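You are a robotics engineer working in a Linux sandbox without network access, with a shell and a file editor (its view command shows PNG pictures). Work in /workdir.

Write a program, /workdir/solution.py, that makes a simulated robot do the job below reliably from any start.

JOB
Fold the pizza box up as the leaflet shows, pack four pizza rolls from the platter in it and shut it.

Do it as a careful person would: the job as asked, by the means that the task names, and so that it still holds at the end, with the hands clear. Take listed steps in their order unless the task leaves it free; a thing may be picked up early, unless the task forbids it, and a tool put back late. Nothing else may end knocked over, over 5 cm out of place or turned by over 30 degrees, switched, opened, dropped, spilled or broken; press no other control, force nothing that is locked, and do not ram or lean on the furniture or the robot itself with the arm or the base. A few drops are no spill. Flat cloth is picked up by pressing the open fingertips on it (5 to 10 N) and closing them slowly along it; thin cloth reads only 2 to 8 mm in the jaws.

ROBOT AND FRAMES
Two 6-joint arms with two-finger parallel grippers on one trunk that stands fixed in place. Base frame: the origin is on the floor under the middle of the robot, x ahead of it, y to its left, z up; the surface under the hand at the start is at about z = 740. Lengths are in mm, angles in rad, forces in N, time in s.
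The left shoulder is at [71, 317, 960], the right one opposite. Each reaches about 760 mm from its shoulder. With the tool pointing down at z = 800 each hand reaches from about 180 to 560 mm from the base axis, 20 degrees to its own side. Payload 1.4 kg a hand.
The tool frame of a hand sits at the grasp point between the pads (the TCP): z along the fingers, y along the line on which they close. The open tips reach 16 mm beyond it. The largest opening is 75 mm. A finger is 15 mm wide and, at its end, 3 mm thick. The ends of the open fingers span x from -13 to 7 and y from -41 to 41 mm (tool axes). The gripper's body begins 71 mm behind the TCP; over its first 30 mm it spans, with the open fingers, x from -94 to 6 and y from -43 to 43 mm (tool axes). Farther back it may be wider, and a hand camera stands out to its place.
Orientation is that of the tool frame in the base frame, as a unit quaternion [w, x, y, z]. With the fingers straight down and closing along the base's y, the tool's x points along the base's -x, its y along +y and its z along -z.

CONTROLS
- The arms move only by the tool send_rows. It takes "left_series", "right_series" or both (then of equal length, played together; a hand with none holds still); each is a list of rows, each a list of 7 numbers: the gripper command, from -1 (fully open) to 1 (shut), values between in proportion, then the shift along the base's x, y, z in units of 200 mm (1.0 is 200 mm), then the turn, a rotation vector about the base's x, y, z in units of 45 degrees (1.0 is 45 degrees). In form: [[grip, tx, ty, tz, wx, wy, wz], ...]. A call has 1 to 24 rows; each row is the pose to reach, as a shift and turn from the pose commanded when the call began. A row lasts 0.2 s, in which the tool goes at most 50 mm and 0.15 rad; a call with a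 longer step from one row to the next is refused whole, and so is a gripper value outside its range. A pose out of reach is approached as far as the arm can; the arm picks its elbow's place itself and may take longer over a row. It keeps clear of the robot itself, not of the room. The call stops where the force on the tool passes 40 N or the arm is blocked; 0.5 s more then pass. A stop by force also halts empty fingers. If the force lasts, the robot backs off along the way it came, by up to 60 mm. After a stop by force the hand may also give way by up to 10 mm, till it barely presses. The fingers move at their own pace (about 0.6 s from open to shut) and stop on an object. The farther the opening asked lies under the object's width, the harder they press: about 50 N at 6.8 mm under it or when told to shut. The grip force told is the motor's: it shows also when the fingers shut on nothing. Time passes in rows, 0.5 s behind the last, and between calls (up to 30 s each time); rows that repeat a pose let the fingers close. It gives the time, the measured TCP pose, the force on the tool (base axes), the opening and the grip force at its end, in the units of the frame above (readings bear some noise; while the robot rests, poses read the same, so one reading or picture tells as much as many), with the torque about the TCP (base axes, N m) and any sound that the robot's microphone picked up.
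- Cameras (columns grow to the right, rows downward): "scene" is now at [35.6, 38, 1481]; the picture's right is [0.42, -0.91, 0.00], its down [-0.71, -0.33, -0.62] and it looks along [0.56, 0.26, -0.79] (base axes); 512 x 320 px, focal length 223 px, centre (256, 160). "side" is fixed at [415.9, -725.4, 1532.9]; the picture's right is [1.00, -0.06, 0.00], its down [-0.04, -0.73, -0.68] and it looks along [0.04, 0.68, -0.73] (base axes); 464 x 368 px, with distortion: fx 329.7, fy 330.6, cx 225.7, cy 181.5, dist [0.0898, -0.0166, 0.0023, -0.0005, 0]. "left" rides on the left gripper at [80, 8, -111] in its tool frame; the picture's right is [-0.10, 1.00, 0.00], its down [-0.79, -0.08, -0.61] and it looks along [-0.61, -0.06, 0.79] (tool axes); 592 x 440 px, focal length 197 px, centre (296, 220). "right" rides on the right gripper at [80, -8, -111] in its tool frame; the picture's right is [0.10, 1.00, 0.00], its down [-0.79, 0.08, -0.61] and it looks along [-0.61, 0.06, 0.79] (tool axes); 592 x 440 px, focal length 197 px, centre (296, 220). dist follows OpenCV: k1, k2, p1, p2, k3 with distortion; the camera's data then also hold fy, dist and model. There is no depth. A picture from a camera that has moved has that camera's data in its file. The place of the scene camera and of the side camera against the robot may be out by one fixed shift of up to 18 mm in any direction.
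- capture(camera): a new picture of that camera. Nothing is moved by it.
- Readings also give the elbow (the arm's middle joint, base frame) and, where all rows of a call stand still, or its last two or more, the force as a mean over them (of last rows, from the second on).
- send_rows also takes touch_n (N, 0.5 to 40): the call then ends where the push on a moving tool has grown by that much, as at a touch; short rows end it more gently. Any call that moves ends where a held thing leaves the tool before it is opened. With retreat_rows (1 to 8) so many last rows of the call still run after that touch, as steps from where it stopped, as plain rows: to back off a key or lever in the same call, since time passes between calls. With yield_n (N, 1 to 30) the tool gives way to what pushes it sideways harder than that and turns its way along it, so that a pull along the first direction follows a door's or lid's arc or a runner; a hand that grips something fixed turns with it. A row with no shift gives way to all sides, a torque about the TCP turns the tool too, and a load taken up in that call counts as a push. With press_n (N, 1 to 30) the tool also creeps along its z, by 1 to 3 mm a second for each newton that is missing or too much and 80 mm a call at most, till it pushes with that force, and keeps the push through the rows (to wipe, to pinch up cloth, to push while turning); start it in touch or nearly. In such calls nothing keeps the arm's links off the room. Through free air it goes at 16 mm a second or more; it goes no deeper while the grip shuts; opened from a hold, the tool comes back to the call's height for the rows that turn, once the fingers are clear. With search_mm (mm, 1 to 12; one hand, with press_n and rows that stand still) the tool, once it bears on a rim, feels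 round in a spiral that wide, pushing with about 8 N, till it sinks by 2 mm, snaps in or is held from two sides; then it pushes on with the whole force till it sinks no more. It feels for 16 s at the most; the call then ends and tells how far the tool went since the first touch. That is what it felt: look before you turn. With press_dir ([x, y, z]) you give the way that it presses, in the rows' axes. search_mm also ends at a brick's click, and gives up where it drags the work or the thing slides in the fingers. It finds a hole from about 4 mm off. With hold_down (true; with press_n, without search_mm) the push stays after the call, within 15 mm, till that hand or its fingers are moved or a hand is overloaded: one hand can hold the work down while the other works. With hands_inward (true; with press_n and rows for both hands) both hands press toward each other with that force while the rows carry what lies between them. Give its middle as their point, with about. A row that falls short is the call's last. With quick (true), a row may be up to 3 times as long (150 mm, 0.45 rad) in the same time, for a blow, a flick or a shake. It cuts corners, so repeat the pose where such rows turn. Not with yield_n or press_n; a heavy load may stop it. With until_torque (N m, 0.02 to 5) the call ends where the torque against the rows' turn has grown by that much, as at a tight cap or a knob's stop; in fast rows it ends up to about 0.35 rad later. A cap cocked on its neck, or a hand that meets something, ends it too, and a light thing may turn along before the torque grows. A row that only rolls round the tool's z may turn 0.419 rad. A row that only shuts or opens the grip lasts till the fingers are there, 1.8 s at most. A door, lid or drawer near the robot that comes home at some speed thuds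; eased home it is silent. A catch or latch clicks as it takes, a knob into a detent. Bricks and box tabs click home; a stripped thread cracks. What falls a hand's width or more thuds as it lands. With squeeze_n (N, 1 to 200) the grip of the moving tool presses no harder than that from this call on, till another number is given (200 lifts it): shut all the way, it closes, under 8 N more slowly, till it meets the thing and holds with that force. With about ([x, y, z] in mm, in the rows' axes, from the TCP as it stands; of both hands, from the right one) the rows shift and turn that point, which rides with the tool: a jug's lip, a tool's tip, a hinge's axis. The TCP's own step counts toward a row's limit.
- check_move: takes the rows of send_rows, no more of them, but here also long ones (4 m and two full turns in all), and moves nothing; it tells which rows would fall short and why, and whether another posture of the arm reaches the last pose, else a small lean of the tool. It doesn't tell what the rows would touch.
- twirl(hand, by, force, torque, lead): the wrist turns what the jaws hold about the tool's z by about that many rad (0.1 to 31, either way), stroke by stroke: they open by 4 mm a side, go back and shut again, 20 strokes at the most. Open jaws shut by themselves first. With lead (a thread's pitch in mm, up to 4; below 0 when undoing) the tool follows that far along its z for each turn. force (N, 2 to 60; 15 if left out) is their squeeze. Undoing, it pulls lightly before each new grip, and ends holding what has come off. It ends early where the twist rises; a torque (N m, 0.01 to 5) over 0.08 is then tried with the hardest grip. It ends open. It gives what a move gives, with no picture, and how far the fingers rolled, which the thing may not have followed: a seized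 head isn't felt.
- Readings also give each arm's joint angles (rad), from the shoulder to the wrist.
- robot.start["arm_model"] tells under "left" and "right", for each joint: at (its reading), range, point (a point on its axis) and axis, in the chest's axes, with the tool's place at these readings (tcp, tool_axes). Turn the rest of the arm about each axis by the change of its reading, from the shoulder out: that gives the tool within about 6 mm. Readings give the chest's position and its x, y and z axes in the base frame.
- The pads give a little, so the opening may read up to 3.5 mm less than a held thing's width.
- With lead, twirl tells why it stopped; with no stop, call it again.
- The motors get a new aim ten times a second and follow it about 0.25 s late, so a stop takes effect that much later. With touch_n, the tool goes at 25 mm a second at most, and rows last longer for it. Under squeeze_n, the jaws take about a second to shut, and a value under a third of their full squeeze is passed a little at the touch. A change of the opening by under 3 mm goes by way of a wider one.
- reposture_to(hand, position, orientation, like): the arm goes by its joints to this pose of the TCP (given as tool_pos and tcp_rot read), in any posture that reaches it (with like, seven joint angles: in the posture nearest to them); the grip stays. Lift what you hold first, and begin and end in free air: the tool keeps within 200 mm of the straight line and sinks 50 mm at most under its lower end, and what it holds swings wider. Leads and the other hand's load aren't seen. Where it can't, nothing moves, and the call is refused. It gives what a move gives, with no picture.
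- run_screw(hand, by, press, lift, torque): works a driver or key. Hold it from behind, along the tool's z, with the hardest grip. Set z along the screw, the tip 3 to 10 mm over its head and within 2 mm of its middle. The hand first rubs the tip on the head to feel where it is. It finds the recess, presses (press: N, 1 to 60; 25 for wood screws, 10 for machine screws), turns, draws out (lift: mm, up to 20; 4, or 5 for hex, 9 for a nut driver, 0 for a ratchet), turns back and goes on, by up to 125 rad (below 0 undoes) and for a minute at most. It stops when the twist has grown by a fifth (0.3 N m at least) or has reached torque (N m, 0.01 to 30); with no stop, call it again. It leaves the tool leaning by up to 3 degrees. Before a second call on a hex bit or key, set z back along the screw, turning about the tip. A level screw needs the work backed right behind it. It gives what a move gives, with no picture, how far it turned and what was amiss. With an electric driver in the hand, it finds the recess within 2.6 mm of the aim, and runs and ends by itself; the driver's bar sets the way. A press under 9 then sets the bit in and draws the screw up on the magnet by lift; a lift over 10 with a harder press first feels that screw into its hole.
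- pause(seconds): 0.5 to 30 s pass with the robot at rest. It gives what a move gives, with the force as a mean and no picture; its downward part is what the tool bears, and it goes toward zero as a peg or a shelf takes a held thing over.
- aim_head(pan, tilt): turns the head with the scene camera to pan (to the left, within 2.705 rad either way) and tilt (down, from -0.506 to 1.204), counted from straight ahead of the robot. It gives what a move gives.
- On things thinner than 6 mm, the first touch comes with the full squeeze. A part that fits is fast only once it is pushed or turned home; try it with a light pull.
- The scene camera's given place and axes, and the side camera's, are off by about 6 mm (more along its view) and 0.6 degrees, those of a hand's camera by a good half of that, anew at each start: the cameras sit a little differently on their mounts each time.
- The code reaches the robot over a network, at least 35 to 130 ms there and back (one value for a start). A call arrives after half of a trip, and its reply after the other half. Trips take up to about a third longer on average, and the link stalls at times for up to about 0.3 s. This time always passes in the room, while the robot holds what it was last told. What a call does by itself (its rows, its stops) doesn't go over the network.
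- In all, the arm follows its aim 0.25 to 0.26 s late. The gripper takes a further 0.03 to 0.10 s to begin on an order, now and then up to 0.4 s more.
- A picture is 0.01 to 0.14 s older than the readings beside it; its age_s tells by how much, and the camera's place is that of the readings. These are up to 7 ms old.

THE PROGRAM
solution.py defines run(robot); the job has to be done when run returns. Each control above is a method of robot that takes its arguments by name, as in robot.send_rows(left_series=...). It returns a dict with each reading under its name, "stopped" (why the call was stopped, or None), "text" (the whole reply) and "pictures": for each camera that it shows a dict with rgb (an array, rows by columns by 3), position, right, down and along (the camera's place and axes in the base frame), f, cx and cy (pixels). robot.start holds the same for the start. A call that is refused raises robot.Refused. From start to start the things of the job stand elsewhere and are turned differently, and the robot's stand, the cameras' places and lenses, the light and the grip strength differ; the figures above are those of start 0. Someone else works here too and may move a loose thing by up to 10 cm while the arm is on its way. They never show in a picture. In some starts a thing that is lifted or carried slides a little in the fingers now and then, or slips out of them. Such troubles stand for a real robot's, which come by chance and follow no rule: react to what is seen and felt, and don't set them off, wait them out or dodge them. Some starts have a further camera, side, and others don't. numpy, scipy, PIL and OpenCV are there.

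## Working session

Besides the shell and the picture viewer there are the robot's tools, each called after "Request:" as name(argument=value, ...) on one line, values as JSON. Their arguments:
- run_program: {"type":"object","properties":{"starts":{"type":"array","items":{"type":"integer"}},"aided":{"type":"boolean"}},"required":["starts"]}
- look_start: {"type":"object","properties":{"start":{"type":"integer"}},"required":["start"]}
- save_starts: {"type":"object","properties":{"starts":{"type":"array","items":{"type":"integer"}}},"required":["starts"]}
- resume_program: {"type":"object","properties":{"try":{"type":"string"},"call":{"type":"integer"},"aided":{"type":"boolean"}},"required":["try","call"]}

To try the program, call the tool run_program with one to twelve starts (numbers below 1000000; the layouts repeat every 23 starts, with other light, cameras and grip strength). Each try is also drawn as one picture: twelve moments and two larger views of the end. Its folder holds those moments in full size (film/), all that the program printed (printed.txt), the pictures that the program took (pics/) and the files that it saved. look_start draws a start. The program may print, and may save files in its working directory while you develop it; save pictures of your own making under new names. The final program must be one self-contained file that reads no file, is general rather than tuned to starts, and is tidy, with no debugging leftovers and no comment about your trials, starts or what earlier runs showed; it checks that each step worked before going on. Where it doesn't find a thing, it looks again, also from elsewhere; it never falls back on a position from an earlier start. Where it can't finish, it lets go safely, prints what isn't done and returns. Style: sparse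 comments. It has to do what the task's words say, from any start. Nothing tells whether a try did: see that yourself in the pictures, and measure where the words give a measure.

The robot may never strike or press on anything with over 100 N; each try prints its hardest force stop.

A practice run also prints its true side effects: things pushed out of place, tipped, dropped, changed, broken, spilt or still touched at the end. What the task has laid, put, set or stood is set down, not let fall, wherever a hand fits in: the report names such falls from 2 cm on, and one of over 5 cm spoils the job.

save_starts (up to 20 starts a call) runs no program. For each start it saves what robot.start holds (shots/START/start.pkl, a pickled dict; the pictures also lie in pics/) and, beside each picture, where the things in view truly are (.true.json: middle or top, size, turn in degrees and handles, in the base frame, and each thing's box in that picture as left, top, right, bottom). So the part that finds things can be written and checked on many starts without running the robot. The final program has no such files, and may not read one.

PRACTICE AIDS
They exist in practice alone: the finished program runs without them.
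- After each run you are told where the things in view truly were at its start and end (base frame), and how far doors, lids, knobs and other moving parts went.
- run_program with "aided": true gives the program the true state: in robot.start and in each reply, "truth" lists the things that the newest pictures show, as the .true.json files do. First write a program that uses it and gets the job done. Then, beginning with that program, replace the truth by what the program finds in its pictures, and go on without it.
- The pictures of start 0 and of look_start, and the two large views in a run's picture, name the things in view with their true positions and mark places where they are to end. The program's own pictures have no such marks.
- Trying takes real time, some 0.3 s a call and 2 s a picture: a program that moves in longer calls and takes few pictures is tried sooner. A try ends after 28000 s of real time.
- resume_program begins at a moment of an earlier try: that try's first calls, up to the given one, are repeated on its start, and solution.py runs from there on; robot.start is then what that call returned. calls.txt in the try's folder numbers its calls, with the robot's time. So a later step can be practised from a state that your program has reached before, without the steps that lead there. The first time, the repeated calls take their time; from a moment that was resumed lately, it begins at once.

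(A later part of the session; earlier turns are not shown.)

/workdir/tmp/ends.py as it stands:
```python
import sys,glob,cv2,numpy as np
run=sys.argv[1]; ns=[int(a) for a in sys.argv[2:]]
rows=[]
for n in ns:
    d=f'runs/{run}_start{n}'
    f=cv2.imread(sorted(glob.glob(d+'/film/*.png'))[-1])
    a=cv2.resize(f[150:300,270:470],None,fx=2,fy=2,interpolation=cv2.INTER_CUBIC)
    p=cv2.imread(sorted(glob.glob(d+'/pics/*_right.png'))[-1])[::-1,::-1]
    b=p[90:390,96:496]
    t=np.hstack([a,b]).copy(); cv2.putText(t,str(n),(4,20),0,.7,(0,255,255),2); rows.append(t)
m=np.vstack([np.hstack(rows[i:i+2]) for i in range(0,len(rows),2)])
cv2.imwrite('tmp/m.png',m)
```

Request:
run_program(starts=[161,162,163,164,165,166,167,168,171,179])

```text
start 161: the program ran to its end; ended at 1186 s after 722 calls; force stops 0; side effects: none; picture: runs/089_start161/film.png
truly, at the start (base frame, mm): pizza box middle [451.0, -81.0, 741.0], turned -172.0 degrees; pizza roll middle [540.0, 298.0, 754.0], turned 57.0 degrees; pizza box inside top [451.0, -82.0, 743.0], turned -172.0 degrees; pizza roll middle [577.0, 384.0, 754.0], turned -143.0 degrees; pizza roll middle [461.0, 332.0, 754.0], turned -23.0 degrees; pizza roll middle [498.0, 418.0, 754.0], turned 137.0 degrees; pizza box right front ear middle [320.0, 26.0, 741.0], turned to -0.0 degrees (shut 90.0, open 0.0); pizza box right side middle [336.0, -96.0, 741.0], turned to 0.0 degrees (shut 90.0, open 0.0); pizza box front wall middle [435.0, 39.0, 741.0], turned to -0.0 degrees (shut 90.0, open 0.0); pizza box wall top middle [432.0, 66.0, 741.0], turned to -0.0 degrees (shut 90.0, open 0.0); pizza box inner wall middle [428.0, 93.0, 741.0], turned to 0.0 degrees (shut 90.0, open 0.0); pizza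 box right back ear middle [352.0, -215.0, 741.0], turned to 0.0 degrees (shut 90.0, open 0.0); pizza box back wall middle [467.0, -200.0, 741.0], turned to -0.0 degrees (shut 90.0, open 0.0); pizza box left front ear middle [550.0, 56.0, 741.0], turned to -0.0 degrees (shut 90.0, open 0.0); pizza box left side middle [566.0, -65.0, 741.0], turned to 0.0 degrees (shut 90.0, open 0.0); pizza box right lid wing middle [377.0, -332.0, 741.0], turned to 0.0 degrees (shut 90.0, open 0.0)
truly, at the end (base frame, mm): pizza box middle [384.0, -121.0, 741.0], turned -179.0 degrees; pizza roll middle [419.0, -155.0, 753.0], turned 27.0 degrees; pizza box inside top [384.0, -123.0, 743.0], turned -179.0 degrees; pizza roll middle [343.0, -157.0, 753.0], turned -37.0 degrees; pizza roll middle [418.0, -82.0, 753.0], turned -147.0 degrees; pizza roll middle [345.0, -82.0, 753.0], turned 135.0 degrees; platter middle [519.0, 358.0, 745.0], turned -23.0 degrees; pizza box right back ear middle [321.0, -216.0, 766.0], turned to 89.8 degrees (shut 90.0, open 0.0)
truly, parts that move: pizza box right front ear turns from 90 (shut) to 0 (open) degrees: -0 at the start, -6.8 to 161.6 on the way, 89.6 at the end; pizza box right side turns from 90 (shut) to 0 (open) degrees: 0 at the start, 0 to 139.3 on the way, 89.6 at the end; pizza box front wall turns from 90 (shut) to 0 (open) degrees: -0 at the start, -1.7 to 91.4 on the way, 89.5 at the end; pizza box wall top turns from 90 (shut) to 0 (open) degrees: -0 at the start, -0.1 to 97 on the way, 79.4 at the end; pizza box inner wall turns from 90 (shut) to 0 (open) degrees: 0 at the start, 0 to 109.2 on the way, 99.6 at the end; pizza box right back ear turns from 90 (shut) to 0 (open) degrees: 0 at the start, -7 to 161.1 on the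 way, 89.8 at the end; pizza box back wall turns from 90 (shut) to 0 (open) degrees: -0 at the start, -1 to 90.5 on the way, 87.5 at the end; pizza box left front ear turns from 90 (shut) to 0 (open) degrees: -0 at the start, -4.6 to 158 on the way, 89.6 at the end
All done.

start 162: the program ran to its end; ended at 901 s after 568 calls; force stops 0; side effects: none; picture: runs/089_start162/film.png
truly, at the start (base frame, mm): pizza box middle [354.0, -84.0, 741.0], turned -179.0 degrees; pizza roll middle [319.0, 268.0, 754.0], turned 167.0 degrees; pizza box inside top [354.0, -86.0, 743.0], turned -179.0 degrees; pizza roll middle [405.0, 278.0, 754.0], turned -113.0 degrees; pizza roll middle [331.0, 175.0, 754.0], turned 7.0 degrees; pizza roll middle [416.0, 185.0, 754.0], turned 87.0 degrees; platter middle [368.0, 226.0, 745.0], turned 7.0 degrees; pizza box inner wall middle [352.0, 91.0, 741.0], turned to 0.0 degrees (shut 90.0, open 0.0); pizza box right side middle [238.0, -86.0, 741.0], turned to 0.0 degrees (shut 90.0, open 0.0); pizza box wall top middle [352.0, 64.0, 741.0], turned to -0.0 degrees (shut 90.0, open 0.0); pizza box right front ear middle [237.0, 37.0, 741.0], turned to -0.0 degrees (shut 90.0, open 0.0); pizza box front wall middle [352.0, 37.0, 741.0], turned to -0.0 degrees (shut 90.0, open 0.0); pizza box right back ear middle [240.0, -206.0, 741.0], turned to 0.0 degrees (shut 90.0, open 0.0); pizza box back wall middle [355.0, -205.0, 741.0], turned to -0.0 degrees (shut 90.0, open 0.0); pizza box left front ear middle [468.0, 40.0, 741.0], turned to -0.0 degrees (shut 90.0, open 0.0); pizza box left side middle [469.0, -83.0, 741.0], turned to 0.0 degrees (shut 90.0, open 0.0)
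truly, at the end (base frame, mm): pizza box middle [387.0, -114.0, 741.0], turned -178.0 degrees; pizza roll middle [422.0, -145.0, 753.0], turned -82.0 degrees; pizza box inside top [387.0, -116.0, 743.0], turned -178.0 degrees; pizza roll middle [344.0, -148.0, 753.0], turned 39.0 degrees; pizza roll middle [420.0, -68.0, 753.0], turned 122.0 degrees; pizza roll middle [340.0, -76.0, 753.0], turned -128.0 degrees; pizza box right back ear middle [325.0, -209.0, 766.0], turned to 90.4 degrees (shut 90.0, open 0.0)
truly, parts that move: pizza box inner wall turns from 90 (shut) to 0 (open) degrees: 0 at the start, 0 to 109.8 on the way, 98.4 at the end; pizza box right side turns from 90 (shut) to 0 (open) degrees: 0 at the start, 0 to 134.1 on the way, 89.5 at the end; pizza box wall top turns from 90 (shut) to 0 (open) degrees: -0 at the start, -0.1 to 98 on the way, 80.6 at the end; pizza box right front ear turns from 90 (shut) to 0 (open) degrees: -0 at the start, -0.9 to 161.6 on the way, 89.6 at the end; pizza box front wall turns from 90 (shut) to 0 (open) degrees: -0 at the start, -1.5 to 91 on the way, 89.5 at the end; pizza box right back ear turns from 90 (shut) to 0 (open) degrees: 0 at the start, -0.6 to 161.2 on the way, 90.4 at the end; pizza box back wall turns from 90 (shut) to 0 (open) degrees: -0 at the start, -1.4 to 88.1 on the way, 88.1 at the end; pizza box left front ear turns from 90 (shut) to 0 (open) degrees: -0 at the start, -11 to 161.3 on the way, 89.6 at the end
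All done.

start 163: the program ran to its end; ended at 883 s after 534 calls; force stops 0; side effects: none; picture: runs/089_start163/film.png
truly, at the start (base frame, mm): pizza box middle [414.0, -140.0, 741.0], turned -169.0 degrees; pizza roll middle [436.0, 171.0, 754.0], turned -20.0 degrees; pizza box inside top [414.0, -141.0, 743.0], turned -169.0 degrees; pizza roll middle [549.0, 230.0, 754.0], turned -140.0 degrees; pizza roll middle [468.0, 259.0, 754.0], turned 140.0 degrees; pizza roll middle [516.0, 142.0, 754.0], turned 60.0 degrees; pizza box right front ear middle [277.0, -42.0, 741.0], turned to -0.0 degrees (shut 90.0, open 0.0); pizza box right side middle [300.0, -162.0, 741.0], turned to 0.0 degrees (shut 90.0, open 0.0); pizza box front wall middle [391.0, -21.0, 741.0], turned to -0.0 degrees (shut 90.0, open 0.0); pizza box wall top middle [385.0, 6.0, 741.0], turned to -0.0 degrees (shut 90.0, open 0.0); pizza box inner wall middle [380.0, 32.0, 741.0], turned to 0.0 degrees (shut 90.0, open 0.0); pizza box right back ear middle [323.0, -280.0, 741.0], turned to 0.0 degrees (shut 90.0, open 0.0); pizza box back wall middle [437.0, -258.0, 741.0], turned to -0.0 degrees (shut 90.0, open 0.0); pizza box left front ear middle [504.0, 3.0, 741.0], turned to -0.0 degrees (shut 90.0, open 0.0); pizza box left side middle [527.0, -118.0, 741.0], turned to 0.0 degrees (shut 90.0, open 0.0); platter middle [492.0, 200.0, 745.0], turned -20.0 degrees
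truly, at the end (base frame, mm): pizza box middle [367.0, -118.0, 741.0], turned 180.0 degrees; pizza roll middle [402.0, -149.0, 753.0], turned -65.0 degrees; pizza box inside top [367.0, -120.0, 743.0], turned 180.0 degrees; pizza roll middle [322.0, -155.0, 753.0], turned 14.0 degrees; pizza roll middle [404.0, -76.0, 753.0], turned 125.0 degrees; pizza roll middle [321.0, -83.0, 753.0], turned -125.0 degrees; pizza box right back ear middle [302.0, -211.0, 766.0], turned to 89.4 degrees (shut 90.0, open 0.0)
truly, parts that move: pizza box right front ear turns from 90 (shut) to 0 (open) degrees: -0 at the start, -20.8 to 161.1 on the way, 89.6 at the end; pizza box right side turns from 90 (shut) to 0 (open) degrees: 0 at the start, 0 to 143.6 on the way, 89.5 at the end; pizza box front wall turns from 90 (shut) to 0 (open) degrees: -0 at the start, -2.9 to 90.6 on the way, 89.5 at the end; pizza box wall top turns from 90 (shut) to 0 (open) degrees: -0 at the start, -0.1 to 98.1 on the way, 83.1 at the end; pizza box inner wall turns from 90 (shut) to 0 (open) degrees: 0 at the start, 0 to 98.4 on the way, 96.2 at the end; pizza box right back ear turns from 90 (shut) to 0 (open) degrees: 0 at the start, -20.8 to 161.2 on the way, 89.4 at the end; pizza box back wall turns from 90 (shut) to 0 (open) degrees: -0 at the start, -0.9 to 87.5 on the way, 87.5 at the end; pizza box left front ear turns from 90 (shut) to 0 (open) degrees: -0 at the start, -11.7 to 161.5 on the way, 89.6 at the end
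All done.

start 164: the program ran to its end; ended at 976 s after 641 calls; force stops 0; side effects: none; picture: runs/089_start164/film.png
truly, at the start (base frame, mm): pizza box middle [484.0, -270.0, 741.0], turned 137.0 degrees; pizza roll middle [625.0, 213.0, 754.0], turned 44.0 degrees; pizza box inside top [483.0, -271.0, 743.0], turned 137.0 degrees; pizza roll middle [588.0, 136.0, 754.0], turned 124.0 degrees; pizza roll middle [503.0, 178.0, 754.0], turned -36.0 degrees; pizza roll middle [541.0, 255.0, 754.0], turned -116.0 degrees; pizza box right side middle [399.0, -191.0, 741.0], turned to 0.0 degrees (shut 90.0, open 0.0); pizza box right back ear middle [318.0, -279.0, 741.0], turned to 0.0 degrees (shut 90.0, open 0.0); pizza box right front ear middle [483.0, -102.0, 741.0], turned to -0.0 degrees (shut 90.0, open 0.0); pizza box right lid wing middle [244.0, -373.0, 741.0], turned to 0.0 degrees (shut 90.0, open 0.0); pizza box back wall middle [402.0, -358.0, 741.0], turned to -0.0 degrees (shut 90.0, open 0.0); pizza box front wall middle [566.0, -181.0, 741.0], turned to -0.0 degrees (shut 90.0, open 0.0); pizza box wall top middle [585.0, -161.0, 741.0], turned to -0.0 degrees (shut 90.0, open 0.0); pizza box inner wall middle [603.0, -142.0, 741.0], turned to 0.0 degrees (shut 90.0, open 0.0); pizza box lid middle [323.0, -443.0, 741.0], turned to 0.0 degrees (shut 90.0, open 0.0)
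truly, at the end (base frame, mm): pizza box middle [378.0, -119.0, 741.0], turned -179.0 degrees; pizza roll middle [412.0, -150.0, 753.0], turned -81.0 degrees; pizza box inside top [378.0, -121.0, 743.0], turned -179.0 degrees; pizza roll middle [333.0, -152.0, 753.0], turned 79.0 degrees; pizza roll middle [411.0, -78.0, 753.0], turned -131.0 degrees; pizza roll middle [332.0, -81.0, 753.0], turned 74.0 degrees; pizza box right back ear middle [315.0, -213.0, 766.0], turned to 89.7 degrees (shut 90.0, open 0.0)
truly, parts that move: pizza box right side turns from 90 (shut) to 0 (open) degrees: 0 at the start, 0 to 137 on the way, 89.6 at the end; pizza box right back ear turns from 90 (shut) to 0 (open) degrees: 0 at the start, -3.7 to 161.7 on the way, 89.7 at the end; pizza box right front ear turns from 90 (shut) to 0 (open) degrees: -0 at the start, -3.5 to 161.6 on the way, 89.6 at the end; pizza box right lid wing turns from 90 (shut) to 0 (open) degrees: 0 at the start, 0 to 154 on the way, 91 at the end; pizza box back wall turns from 90 (shut) to 0 (open) degrees: -0 at the start, -1.7 to 87.5 on the way, 87.5 at the end; pizza box front wall turns from 90 (shut) to 0 (open) degrees: -0 at the start, -1.3 to 90.7 on the way, 89.5 at the end; pizza box wall top turns from 90 (shut) to 0 (open) degrees: -0 at the start, -0.1 to 97.7 on the way, 79.5 at the end; pizza box inner wall turns from 90 (shut) to 0 (open) degrees: 0 at the start, 0 to 104 on the way, 99.5 at the end
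All done.

start 165: the program ran to its end; ended at 767 s after 506 calls; force stops 0; side effects: none; picture: runs/089_start165/film.png
truly, at the start (base frame, mm): pizza box middle [438.0, -247.0, 741.0], turned 149.0 degrees; pizza roll middle [436.0, 162.0, 754.0], turned -67.0 degrees; pizza box inside top [437.0, -249.0, 743.0], turned 149.0 degrees; pizza roll middle [557.0, 120.0, 754.0], turned 173.0 degrees; pizza roll middle [470.0, 83.0, 754.0], turned 13.0 degrees; pizza roll middle [522.0, 199.0, 754.0], turned 93.0 degrees; pizza box right side middle [339.0, -188.0, 741.0], turned to 0.0 degrees (shut 90.0, open 0.0); pizza box right front ear middle [402.0, -83.0, 741.0], turned to -0.0 degrees (shut 90.0, open 0.0); pizza box right back ear middle [277.0, -291.0, 741.0], turned to 0.0 degrees (shut 90.0, open 0.0); pizza box front wall middle [500.0, -143.0, 741.0], turned to -0.0 degrees (shut 90.0, open 0.0); pizza box wall top middle [514.0, -120.0, 741.0], turned to -0.0 degrees (shut 90.0, open 0.0); pizza box inner wall middle [528.0, -97.0, 741.0], turned to 0.0 degrees (shut 90.0, open 0.0); pizza box back wall middle [376.0, -351.0, 741.0], turned to -0.0 degrees (shut 90.0, open 0.0); pizza box right lid wing middle [225.0, -399.0, 741.0], turned to 0.0 degrees (shut 90.0, open 0.0); pizza box left side middle [537.0, -306.0, 741.0], turned to 0.0 degrees (shut 90.0, open 0.0); pizza box left front ear middle [600.0, -201.0, 741.0], turned to -0.0 degrees (shut 90.0, open 0.0)
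truly, at the end (base frame, mm): pizza box middle [363.0, -125.0, 741.0], turned -180.0 degrees; pizza roll middle [400.0, -157.0, 753.0], turned -38.0 degrees; pizza box inside top [363.0, -127.0, 743.0], turned -180.0 degrees; pizza roll middle [323.0, -159.0, 753.0], turned -96.0 degrees; pizza roll middle [397.0, -85.0, 753.0], turned 174.0 degrees; pizza roll middle [327.0, -86.0, 753.0], turned 49.0 degrees; pizza box right back ear middle [299.0, -219.0, 766.0], turned to 89.5 degrees (shut 90.0, open 0.0)
truly, parts that move: pizza box right side turns from 90 (shut) to 0 (open) degrees: 0 at the start, 0 to 138.5 on the way, 89.6 at the end; pizza box right front ear turns from 90 (shut) to 0 (open) degrees: -0 at the start, -5.9 to 160.4 on the way, 89.6 at the end; pizza box right back ear turns from 90 (shut) to 0 (open) degrees: 0 at the start, -6.1 to 162.6 on the way, 89.5 at the end; pizza box front wall turns from 90 (shut) to 0 (open) degrees: -0 at the start, -3.7 to 90.6 on the way, 89.5 at the end; pizza box wall top turns from 90 (shut) to 0 (open) degrees: -0 at the start, -0.1 to 98.4 on the way, 80.5 at the end; pizza box inner wall turns from 90 (shut) to 0 (open) degrees: 0 at the start, 0 to 109.4 on the way, 98.5 at the end; pizza box back wall turns from 90 (shut) to 0 (open) degrees: -0 at the start, -2.3 to 87.5 on the way, 87.5 at the end; pizza box right lid wing turns from 90 (shut) to 0 (open) degrees: 0 at the start, 0 to 157.4 on the way, 93.1 at the end
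All done.

start 166: the program ran to its end; ended at 951 s after 610 calls; force stops 0; side effects: none; picture: runs/089_start166/film.png
truly, at the start (base frame, mm): pizza box middle [442.0, -213.0, 741.0], turned 136.0 degrees; pizza roll middle [499.0, 132.0, 754.0], turned 73.0 degrees; pizza box inside top [441.0, -214.0, 743.0], turned 136.0 degrees; pizza roll middle [525.0, 214.0, 754.0], turned 153.0 degrees; pizza roll middle [410.0, 160.0, 754.0], turned -127.0 degrees; pizza roll middle [435.0, 242.0, 754.0], turned -47.0 degrees; pizza box right side middle [359.0, -132.0, 741.0], turned to 0.0 degrees (shut 90.0, open 0.0); pizza box right back ear middle [275.0, -218.0, 741.0], turned to 0.0 degrees (shut 90.0, open 0.0); pizza box right front ear middle [444.0, -44.0, 741.0], turned to -0.0 degrees (shut 90.0, open 0.0); pizza box back wall middle [358.0, -299.0, 741.0], turned to -0.0 degrees (shut 90.0, open 0.0); pizza box front wall middle [526.0, -126.0, 741.0], turned to -0.0 degrees (shut 90.0, open 0.0); pizza box wall top middle [545.0, -107.0, 741.0], turned to -0.0 degrees (shut 90.0, open 0.0); pizza box right lid wing middle [199.0, -311.0, 741.0], turned to 0.0 degrees (shut 90.0, open 0.0); pizza box inner wall middle [564.0, -87.0, 741.0], turned to 0.0 degrees (shut 90.0, open 0.0); platter middle [467.0, 187.0, 745.0], turned 73.0 degrees; pizza box lid middle [277.0, -382.0, 741.0], turned to 0.0 degrees (shut 90.0, open 0.0)
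truly, at the end (base frame, mm): pizza box middle [374.0, -102.0, 741.0], turned -179.0 degrees; pizza roll middle [409.0, -133.0, 753.0], turned 13.0 degrees; pizza box inside top [374.0, -104.0, 743.0], turned -179.0 degrees; pizza roll middle [331.0, -139.0, 753.0], turned -81.0 degrees; pizza roll middle [405.0, -61.0, 753.0], turned -62.0 degrees; pizza roll middle [328.0, -62.0, 753.0], turned 93.0 degrees
truly, parts that move: pizza box right side turns from 90 (shut) to 0 (open) degrees: 0 at the start, 0 to 139.9 on the way, 89.5 at the end; pizza box right back ear turns from 90 (shut) to 0 (open) degrees: 0 at the start, -8.3 to 161.5 on the way, 89.8 at the end; pizza box right front ear turns from 90 (shut) to 0 (open) degrees: -0 at the start, -8 to 160.7 on the way, 89.6 at the end; pizza box back wall turns from 90 (shut) to 0 (open) degrees: -0 at the start, -1 to 87.7 on the way, 87.7 at the end; pizza box front wall turns from 90 (shut) to 0 (open) degrees: -0 at the start, -1.9 to 90.9 on the way, 89.5 at the end; pizza box wall top turns from 90 (shut) to 0 (open) degrees: -0 at the start, -0.1 to 98.2 on the way, 80.7 at the end; pizza box right lid wing turns from 90 (shut) to 0 (open) degrees: 0 at the start, 0 to 155.1 on the way, 91.9 at the end; pizza box inner wall turns from 90 (shut) to 0 (open) degrees: 0 at the start, 0 to 109 on the way, 98.3 at the end
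All done.

start 167: the program ran to its end; ended at 899 s after 556 calls; force stops 0; side effects: none; picture: runs/089_start167/film.png
truly, at the start (base frame, mm): pizza box middle [448.0, -66.0, 741.0], turned -161.0 degrees; pizza roll middle [640.0, 217.0, 754.0], turned 108.0 degrees; pizza box inside top [449.0, -68.0, 743.0], turned -161.0 degrees; pizza roll middle [596.0, 300.0, 754.0], turned -92.0 degrees; pizza roll middle [564.0, 176.0, 754.0], turned 28.0 degrees; pizza roll middle [520.0, 260.0, 754.0], turned -172.0 degrees; pizza box right side middle [338.0, -103.0, 741.0], turned to 0.0 degrees (shut 90.0, open 0.0); pizza box right front ear middle [299.0, 13.0, 741.0], turned to -0.0 degrees (shut 90.0, open 0.0); pizza box right back ear middle [377.0, -217.0, 741.0], turned to 0.0 degrees (shut 90.0, open 0.0); pizza box inner wall middle [392.0, 100.0, 741.0], turned to 0.0 degrees (shut 90.0, open 0.0); pizza box front wall middle [409.0, 48.0, 741.0], turned to -0.0 degrees (shut 90.0, open 0.0); pizza box wall top middle [401.0, 74.0, 741.0], turned to -0.0 degrees (shut 90.0, open 0.0); pizza box back wall middle [487.0, -181.0, 741.0], turned to -0.0 degrees (shut 90.0, open 0.0); pizza box left front ear middle [518.0, 87.0, 741.0], turned to -0.0 degrees (shut 90.0, open 0.0); pizza box left side middle [558.0, -29.0, 741.0], turned to 0.0 degrees (shut 90.0, open 0.0); pizza box right lid wing middle [424.0, -327.0, 741.0], turned to 0.0 degrees (shut 90.0, open 0.0)
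truly, at the end (base frame, mm): pizza box middle [356.0, -114.0, 741.0], turned 179.0 degrees; pizza roll middle [393.0, -148.0, 753.0], turned -16.0 degrees; pizza box inside top [356.0, -116.0, 743.0], turned 179.0 degrees; pizza roll middle [318.0, -146.0, 753.0], turned 143.0 degrees; pizza roll middle [398.0, -65.0, 753.0], turned 19.0 degrees; pizza roll middle [320.0, -78.0, 753.0], turned -47.0 degrees; pizza box right back ear middle [290.0, -206.0, 765.0], turned to 89.5 degrees (shut 90.0, open 0.0)
truly, parts that move: pizza box right side turns from 90 (shut) to 0 (open) degrees: 0 at the start, 0 to 142 on the way, 90.7 at the end; pizza box right front ear turns from 90 (shut) to 0 (open) degrees: -0 at the start, -16.3 to 161.2 on the way, 89.6 at the end; pizza box right back ear turns from 90 (shut) to 0 (open) degrees: 0 at the start, -16.2 to 161.3 on the way, 89.5 at the end; pizza box inner wall turns from 90 (shut) to 0 (open) degrees: 0 at the start, 0 to 110.4 on the way, 98.6 at the end; pizza box front wall turns from 90 (shut) to 0 (open) degrees: -0 at the start, -1.8 to 90.6 on the way, 89.5 at the end; pizza box wall top turns from 90 (shut) to 0 (open) degrees: -0 at the start, -0.1 to 97.7 on the way, 80.4 at the end; pizza box back wall turns from 90 (shut) to 0 (open) degrees: -0 at the start, -0.8 to 87.5 on the way, 87.5 at the end; pizza box left front ear turns from 90 (shut) to 0 (open) degrees: -0 at the start, -20 to 160 on the way, 89.6 at the end
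All done.

start 168: the program ran to its end; ended at 1026 s after 623 calls; force stops 0; side effects: none; picture: runs/089_start168/film.png
truly, at the start (base frame, mm): pizza box middle [534.0, -105.0, 741.0], turned 173.0 degrees; pizza roll middle [468.0, 192.0, 754.0], turned -20.0 degrees; pizza box inside top [533.0, -107.0, 743.0], turned 173.0 degrees; pizza roll middle [561.0, 176.0, 754.0], turned 140.0 degrees; pizza roll middle [575.0, 261.0, 754.0], turned 60.0 degrees; pizza roll middle [482.0, 276.0, 754.0], turned -100.0 degrees; pizza box right side middle [419.0, -91.0, 741.0], turned to 0.0 degrees (shut 90.0, open 0.0); pizza box right back ear middle [404.0, -210.0, 741.0], turned to 0.0 degrees (shut 90.0, open 0.0); pizza box right front ear middle [434.0, 31.0, 741.0], turned to -0.0 degrees (shut 90.0, open 0.0); pizza box right lid wing middle [399.0, -330.0, 741.0], turned to 0.0 degrees (shut 90.0, open 0.0); pizza box back wall middle [519.0, -225.0, 741.0], turned to -0.0 degrees (shut 90.0, open 0.0); pizza box front wall middle [549.0, 14.0, 741.0], turned to -0.0 degrees (shut 90.0, open 0.0); pizza box wall top middle [552.0, 42.0, 741.0], turned to -0.0 degrees (shut 90.0, open 0.0); pizza box lid middle [504.0, -340.0, 741.0], turned to 0.0 degrees (shut 90.0, open 0.0); pizza box inner wall middle [556.0, 68.0, 741.0], turned to 0.0 degrees (shut 90.0, open 0.0); pizza box left side middle [648.0, -120.0, 741.0], turned to 0.0 degrees (shut 90.0, open 0.0)
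truly, at the end (base frame, mm): pizza box middle [393.0, -101.0, 741.0], turned 177.0 degrees; pizza roll middle [430.0, -136.0, 753.0], turned 95.0 degrees; pizza box inside top [393.0, -102.0, 743.0], turned 177.0 degrees; pizza roll middle [354.0, -133.0, 753.0], turned -4.0 degrees; pizza roll middle [431.0, -56.0, 753.0], turned 162.0 degrees; pizza roll middle [359.0, -57.0, 753.0], turned -15.0 degrees
truly, parts that move: pizza box right side turns from 90 (shut) to 0 (open) degrees: 0 at the start, 0 to 142.3 on the way, 90.6 at the end; pizza box right back ear turns from 90 (shut) to 0 (open) degrees: 0 at the start, -17.2 to 160.8 on the way, 89.5 at the end; pizza box right front ear turns from 90 (shut) to 0 (open) degrees: -0 at the start, -17.3 to 162 on the way, 89.6 at the end; pizza box right lid wing turns from 90 (shut) to 0 (open) degrees: 0 at the start, 0 to 158.9 on the way, 94.6 at the end; pizza box back wall turns from 90 (shut) to 0 (open) degrees: -0 at the start, -0.7 to 90.5 on the way, 87.8 at the end; pizza box front wall turns from 90 (shut) to 0 (open) degrees: -0 at the start, -1.4 to 90.6 on the way, 89.5 at the end; pizza box wall top turns from 90 (shut) to 0 (open) degrees: -0 at the start, -0.1 to 97.7 on the way, 80.8 at the end; pizza box lid turns from 90 (shut) to 0 (open) degrees: 0 at the start, -1.4 to 94.2 on the way, 94.2 at the end
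While trying to fold the sides up: the place is out of reach.
All done.

start 171: the program ran to its end; ended at 960 s after 595 calls; force stops 0; side effects: none; picture: runs/089_start171/film.png
truly, at the start (base frame, mm): pizza box middle [496.0, -164.0, 741.0], turned -171.0 degrees; pizza roll middle [550.0, 125.0, 754.0], turned -42.0 degrees; pizza box inside top [496.0, -166.0, 743.0], turned -171.0 degrees; pizza roll middle [470.0, 157.0, 754.0], turned 38.0 degrees; pizza roll middle [584.0, 213.0, 754.0], turned 158.0 degrees; pizza roll middle [504.0, 244.0, 754.0], turned -122.0 degrees; pizza box right front ear middle [363.0, -62.0, 741.0], turned to -0.0 degrees (shut 90.0, open 0.0); pizza box right side middle [382.0, -183.0, 741.0], turned to 0.0 degrees (shut 90.0, open 0.0); pizza box front wall middle [477.0, -45.0, 741.0], turned to -0.0 degrees (shut 90.0, open 0.0); pizza box wall top middle [472.0, -18.0, 741.0], turned to -0.0 degrees (shut 90.0, open 0.0); pizza box inner wall middle [468.0, 9.0, 741.0], turned to 0.0 degrees (shut 90.0, open 0.0); pizza box right back ear middle [401.0, -301.0, 741.0], turned to 0.0 degrees (shut 90.0, open 0.0); pizza box back wall middle [515.0, -283.0, 741.0], turned to -0.0 degrees (shut 90.0, open 0.0); pizza box left front ear middle [591.0, -25.0, 741.0], turned to -0.0 degrees (shut 90.0, open 0.0); pizza box left side middle [610.0, -146.0, 741.0], turned to 0.0 degrees (shut 90.0, open 0.0); pizza box right lid wing middle [430.0, -418.0, 741.0], turned to 0.0 degrees (shut 90.0, open 0.0)
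truly, at the end (base frame, mm): pizza box middle [440.0, -50.0, 741.0], turned -180.0 degrees; pizza roll middle [478.0, -82.0, 753.0], turned -87.0 degrees; pizza box inside top [440.0, -52.0, 743.0], turned -180.0 degrees; pizza roll middle [403.0, -83.0, 753.0], turned 8.0 degrees; pizza roll middle [476.0, -10.0, 753.0], turned 145.0 degrees; pizza roll middle [403.0, -11.0, 753.0], turned -137.0 degrees
truly, parts that move: pizza box right front ear turns from 90 (shut) to 0 (open) degrees: -0 at the start, -11.9 to 161.5 on the way, 89.6 at the end; pizza box right side turns from 90 (shut) to 0 (open) degrees: 0 at the start, 0 to 140.2 on the way, 89.6 at the end; pizza box front wall turns from 90 (shut) to 0 (open) degrees: -0 at the start, -2.4 to 91.2 on the way, 89.5 at the end; pizza box wall top turns from 90 (shut) to 0 (open) degrees: -0 at the start, -0.1 to 97.6 on the way, 81.8 at the end; pizza box inner wall turns from 90 (shut) to 0 (open) degrees: 0 at the start, 0 to 109.6 on the way, 98.2 at the end; pizza box right back ear turns from 90 (shut) to 0 (open) degrees: 0 at the start, -11.9 to 161.3 on the way, 89.8 at the end; pizza box back wall turns from 90 (shut) to 0 (open) degrees: -0 at the start, -1.2 to 87.6 on the way, 87.6 at the end; pizza box left front ear turns from 90 (shut) to 0 (open) degrees: -0 at the start, -7 to 160.7 on the way, 89.6 at the end
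All done.

start 179: the program ran to its end; ended at 893 s after 593 calls; force stops 0; side effects: none; picture: runs/089_start179/film.png
truly, at the start (base frame, mm): pizza box middle [503.0, -91.0, 741.0], turned 166.0 degrees; pizza roll middle [556.0, 337.0, 754.0], turned -138.0 degrees; pizza box inside top [503.0, -93.0, 743.0], turned 166.0 degrees; pizza roll middle [498.0, 263.0, 754.0], turned 22.0 degrees; pizza roll middle [566.0, 210.0, 754.0], turned -58.0 degrees; pizza roll middle [624.0, 284.0, 754.0], turned 142.0 degrees; pizza box right side middle [391.0, -64.0, 741.0], turned to 0.0 degrees (shut 90.0, open 0.0); pizza box right back ear middle [362.0, -181.0, 741.0], turned to 0.0 degrees (shut 90.0, open 0.0); pizza box right front ear middle [420.0, 55.0, 741.0], turned to -0.0 degrees (shut 90.0, open 0.0); pizza box back wall middle [474.0, -209.0, 741.0], turned to -0.0 degrees (shut 90.0, open 0.0); pizza box right lid wing middle [343.0, -299.0, 741.0], turned to 0.0 degrees (shut 90.0, open 0.0); pizza box front wall middle [532.0, 26.0, 741.0], turned to -0.0 degrees (shut 90.0, open 0.0); pizza box wall top middle [539.0, 52.0, 741.0], turned to -0.0 degrees (shut 90.0, open 0.0); pizza box inner wall middle [545.0, 79.0, 741.0], turned to 0.0 degrees (shut 90.0, open 0.0); pizza box lid middle [447.0, -321.0, 741.0], turned to 0.0 degrees (shut 90.0, open 0.0); pizza box left side middle [616.0, -119.0, 741.0], turned to 0.0 degrees (shut 90.0, open 0.0)
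truly, at the end (base frame, mm): pizza box middle [375.0, -116.0, 741.0], turned -179.0 degrees; pizza roll middle [400.0, -152.0, 753.0], turned -73.0 degrees; pizza box inside top [375.0, -118.0, 743.0], turned -179.0 degrees; pizza roll middle [320.0, -154.0, 753.0], turned 23.0 degrees; pizza roll middle [404.0, -78.0, 753.0], turned 142.0 degrees; pizza roll middle [323.0, -79.0, 753.0], turned -137.0 degrees; pizza box right back ear middle [311.0, -210.0, 766.0], turned to 89.4 degrees (shut 90.0, open 0.0)
truly, parts that move: pizza box right side turns from 90 (shut) to 0 (open) degrees: 0 at the start, 0 to 135.2 on the way, 89.6 at the end; pizza box right back ear turns from 90 (shut) to 0 (open) degrees: 0 at the start, -2.3 to 161 on the way, 89.4 at the end; pizza box right front ear turns from 90 (shut) to 0 (open) degrees: -0 at the start, -1.4 to 161.4 on the way, 89.6 at the end; pizza box back wall turns from 90 (shut) to 0 (open) degrees: -0 at the start, -1.9 to 87.5 on the way, 87.5 at the end; pizza box right lid wing turns from 90 (shut) to 0 (open) degrees: 0 at the start, 0 to 155.9 on the way, 92.2 at the end; pizza box front wall turns from 90 (shut) to 0 (open) degrees: -0 at the start, -2.3 to 90.7 on the way, 89.5 at the end; pizza box wall top turns from 90 (shut) to 0 (open) degrees: -0 at the start, -0 to 98.1 on the way, 79.9 at the end; pizza box inner wall turns from 90 (shut) to 0 (open) degrees: 0 at the start, 0 to 110 on the way, 99.2 at the end
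All done.
```

```bash
cd /workdir; python3 tmp/ends.py 089 161 162 163 164 165 166; cp tmp/m.png tmp/mA.png;  python3 tmp/ends.py 089 167 168 171 179; cp tmp/m.png tmp/mB.png; cmp solution.py tmp/solution_089.py && echo same; grep -nE "open\(|truth|pickle|import " solution.py; grep -n "print(" solution.py
```

```text
same
7:import copy
8:import re
9:from itertools import product
11:import cv2
12:import numpy as np
13:from scipy.ndimage import map_coordinates
14:from scipy.spatial.transform import Rotation
2008:                print(f'While trying to {name}: {trouble}.')
2024:        print('Not done: ' + ', '.join(name for name, _ in steps) + '.' if steps else 'All done.')
```

View /workdir/tmp/mA.png

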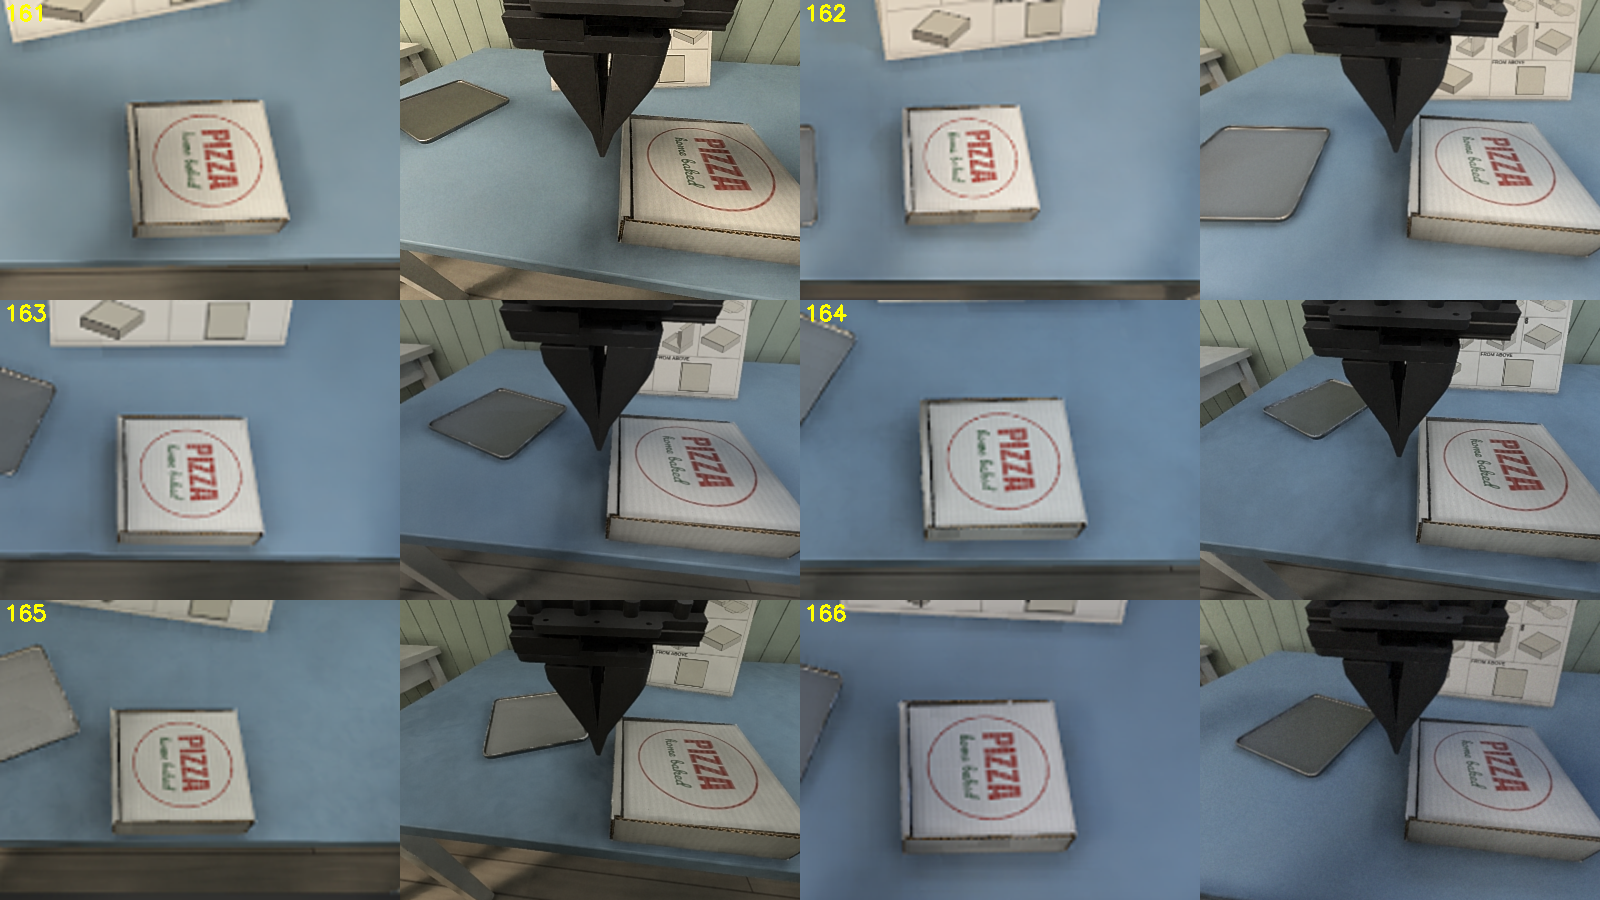

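View /workdir/tmp/mB.png

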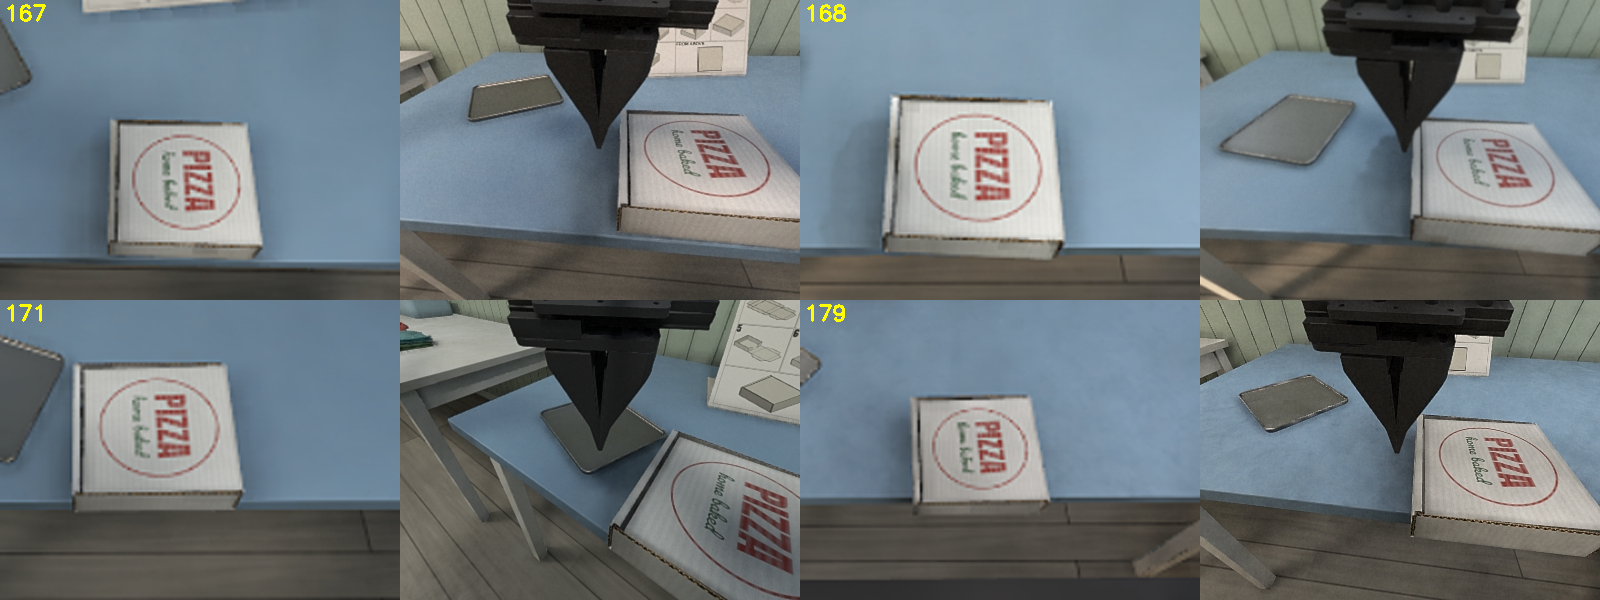

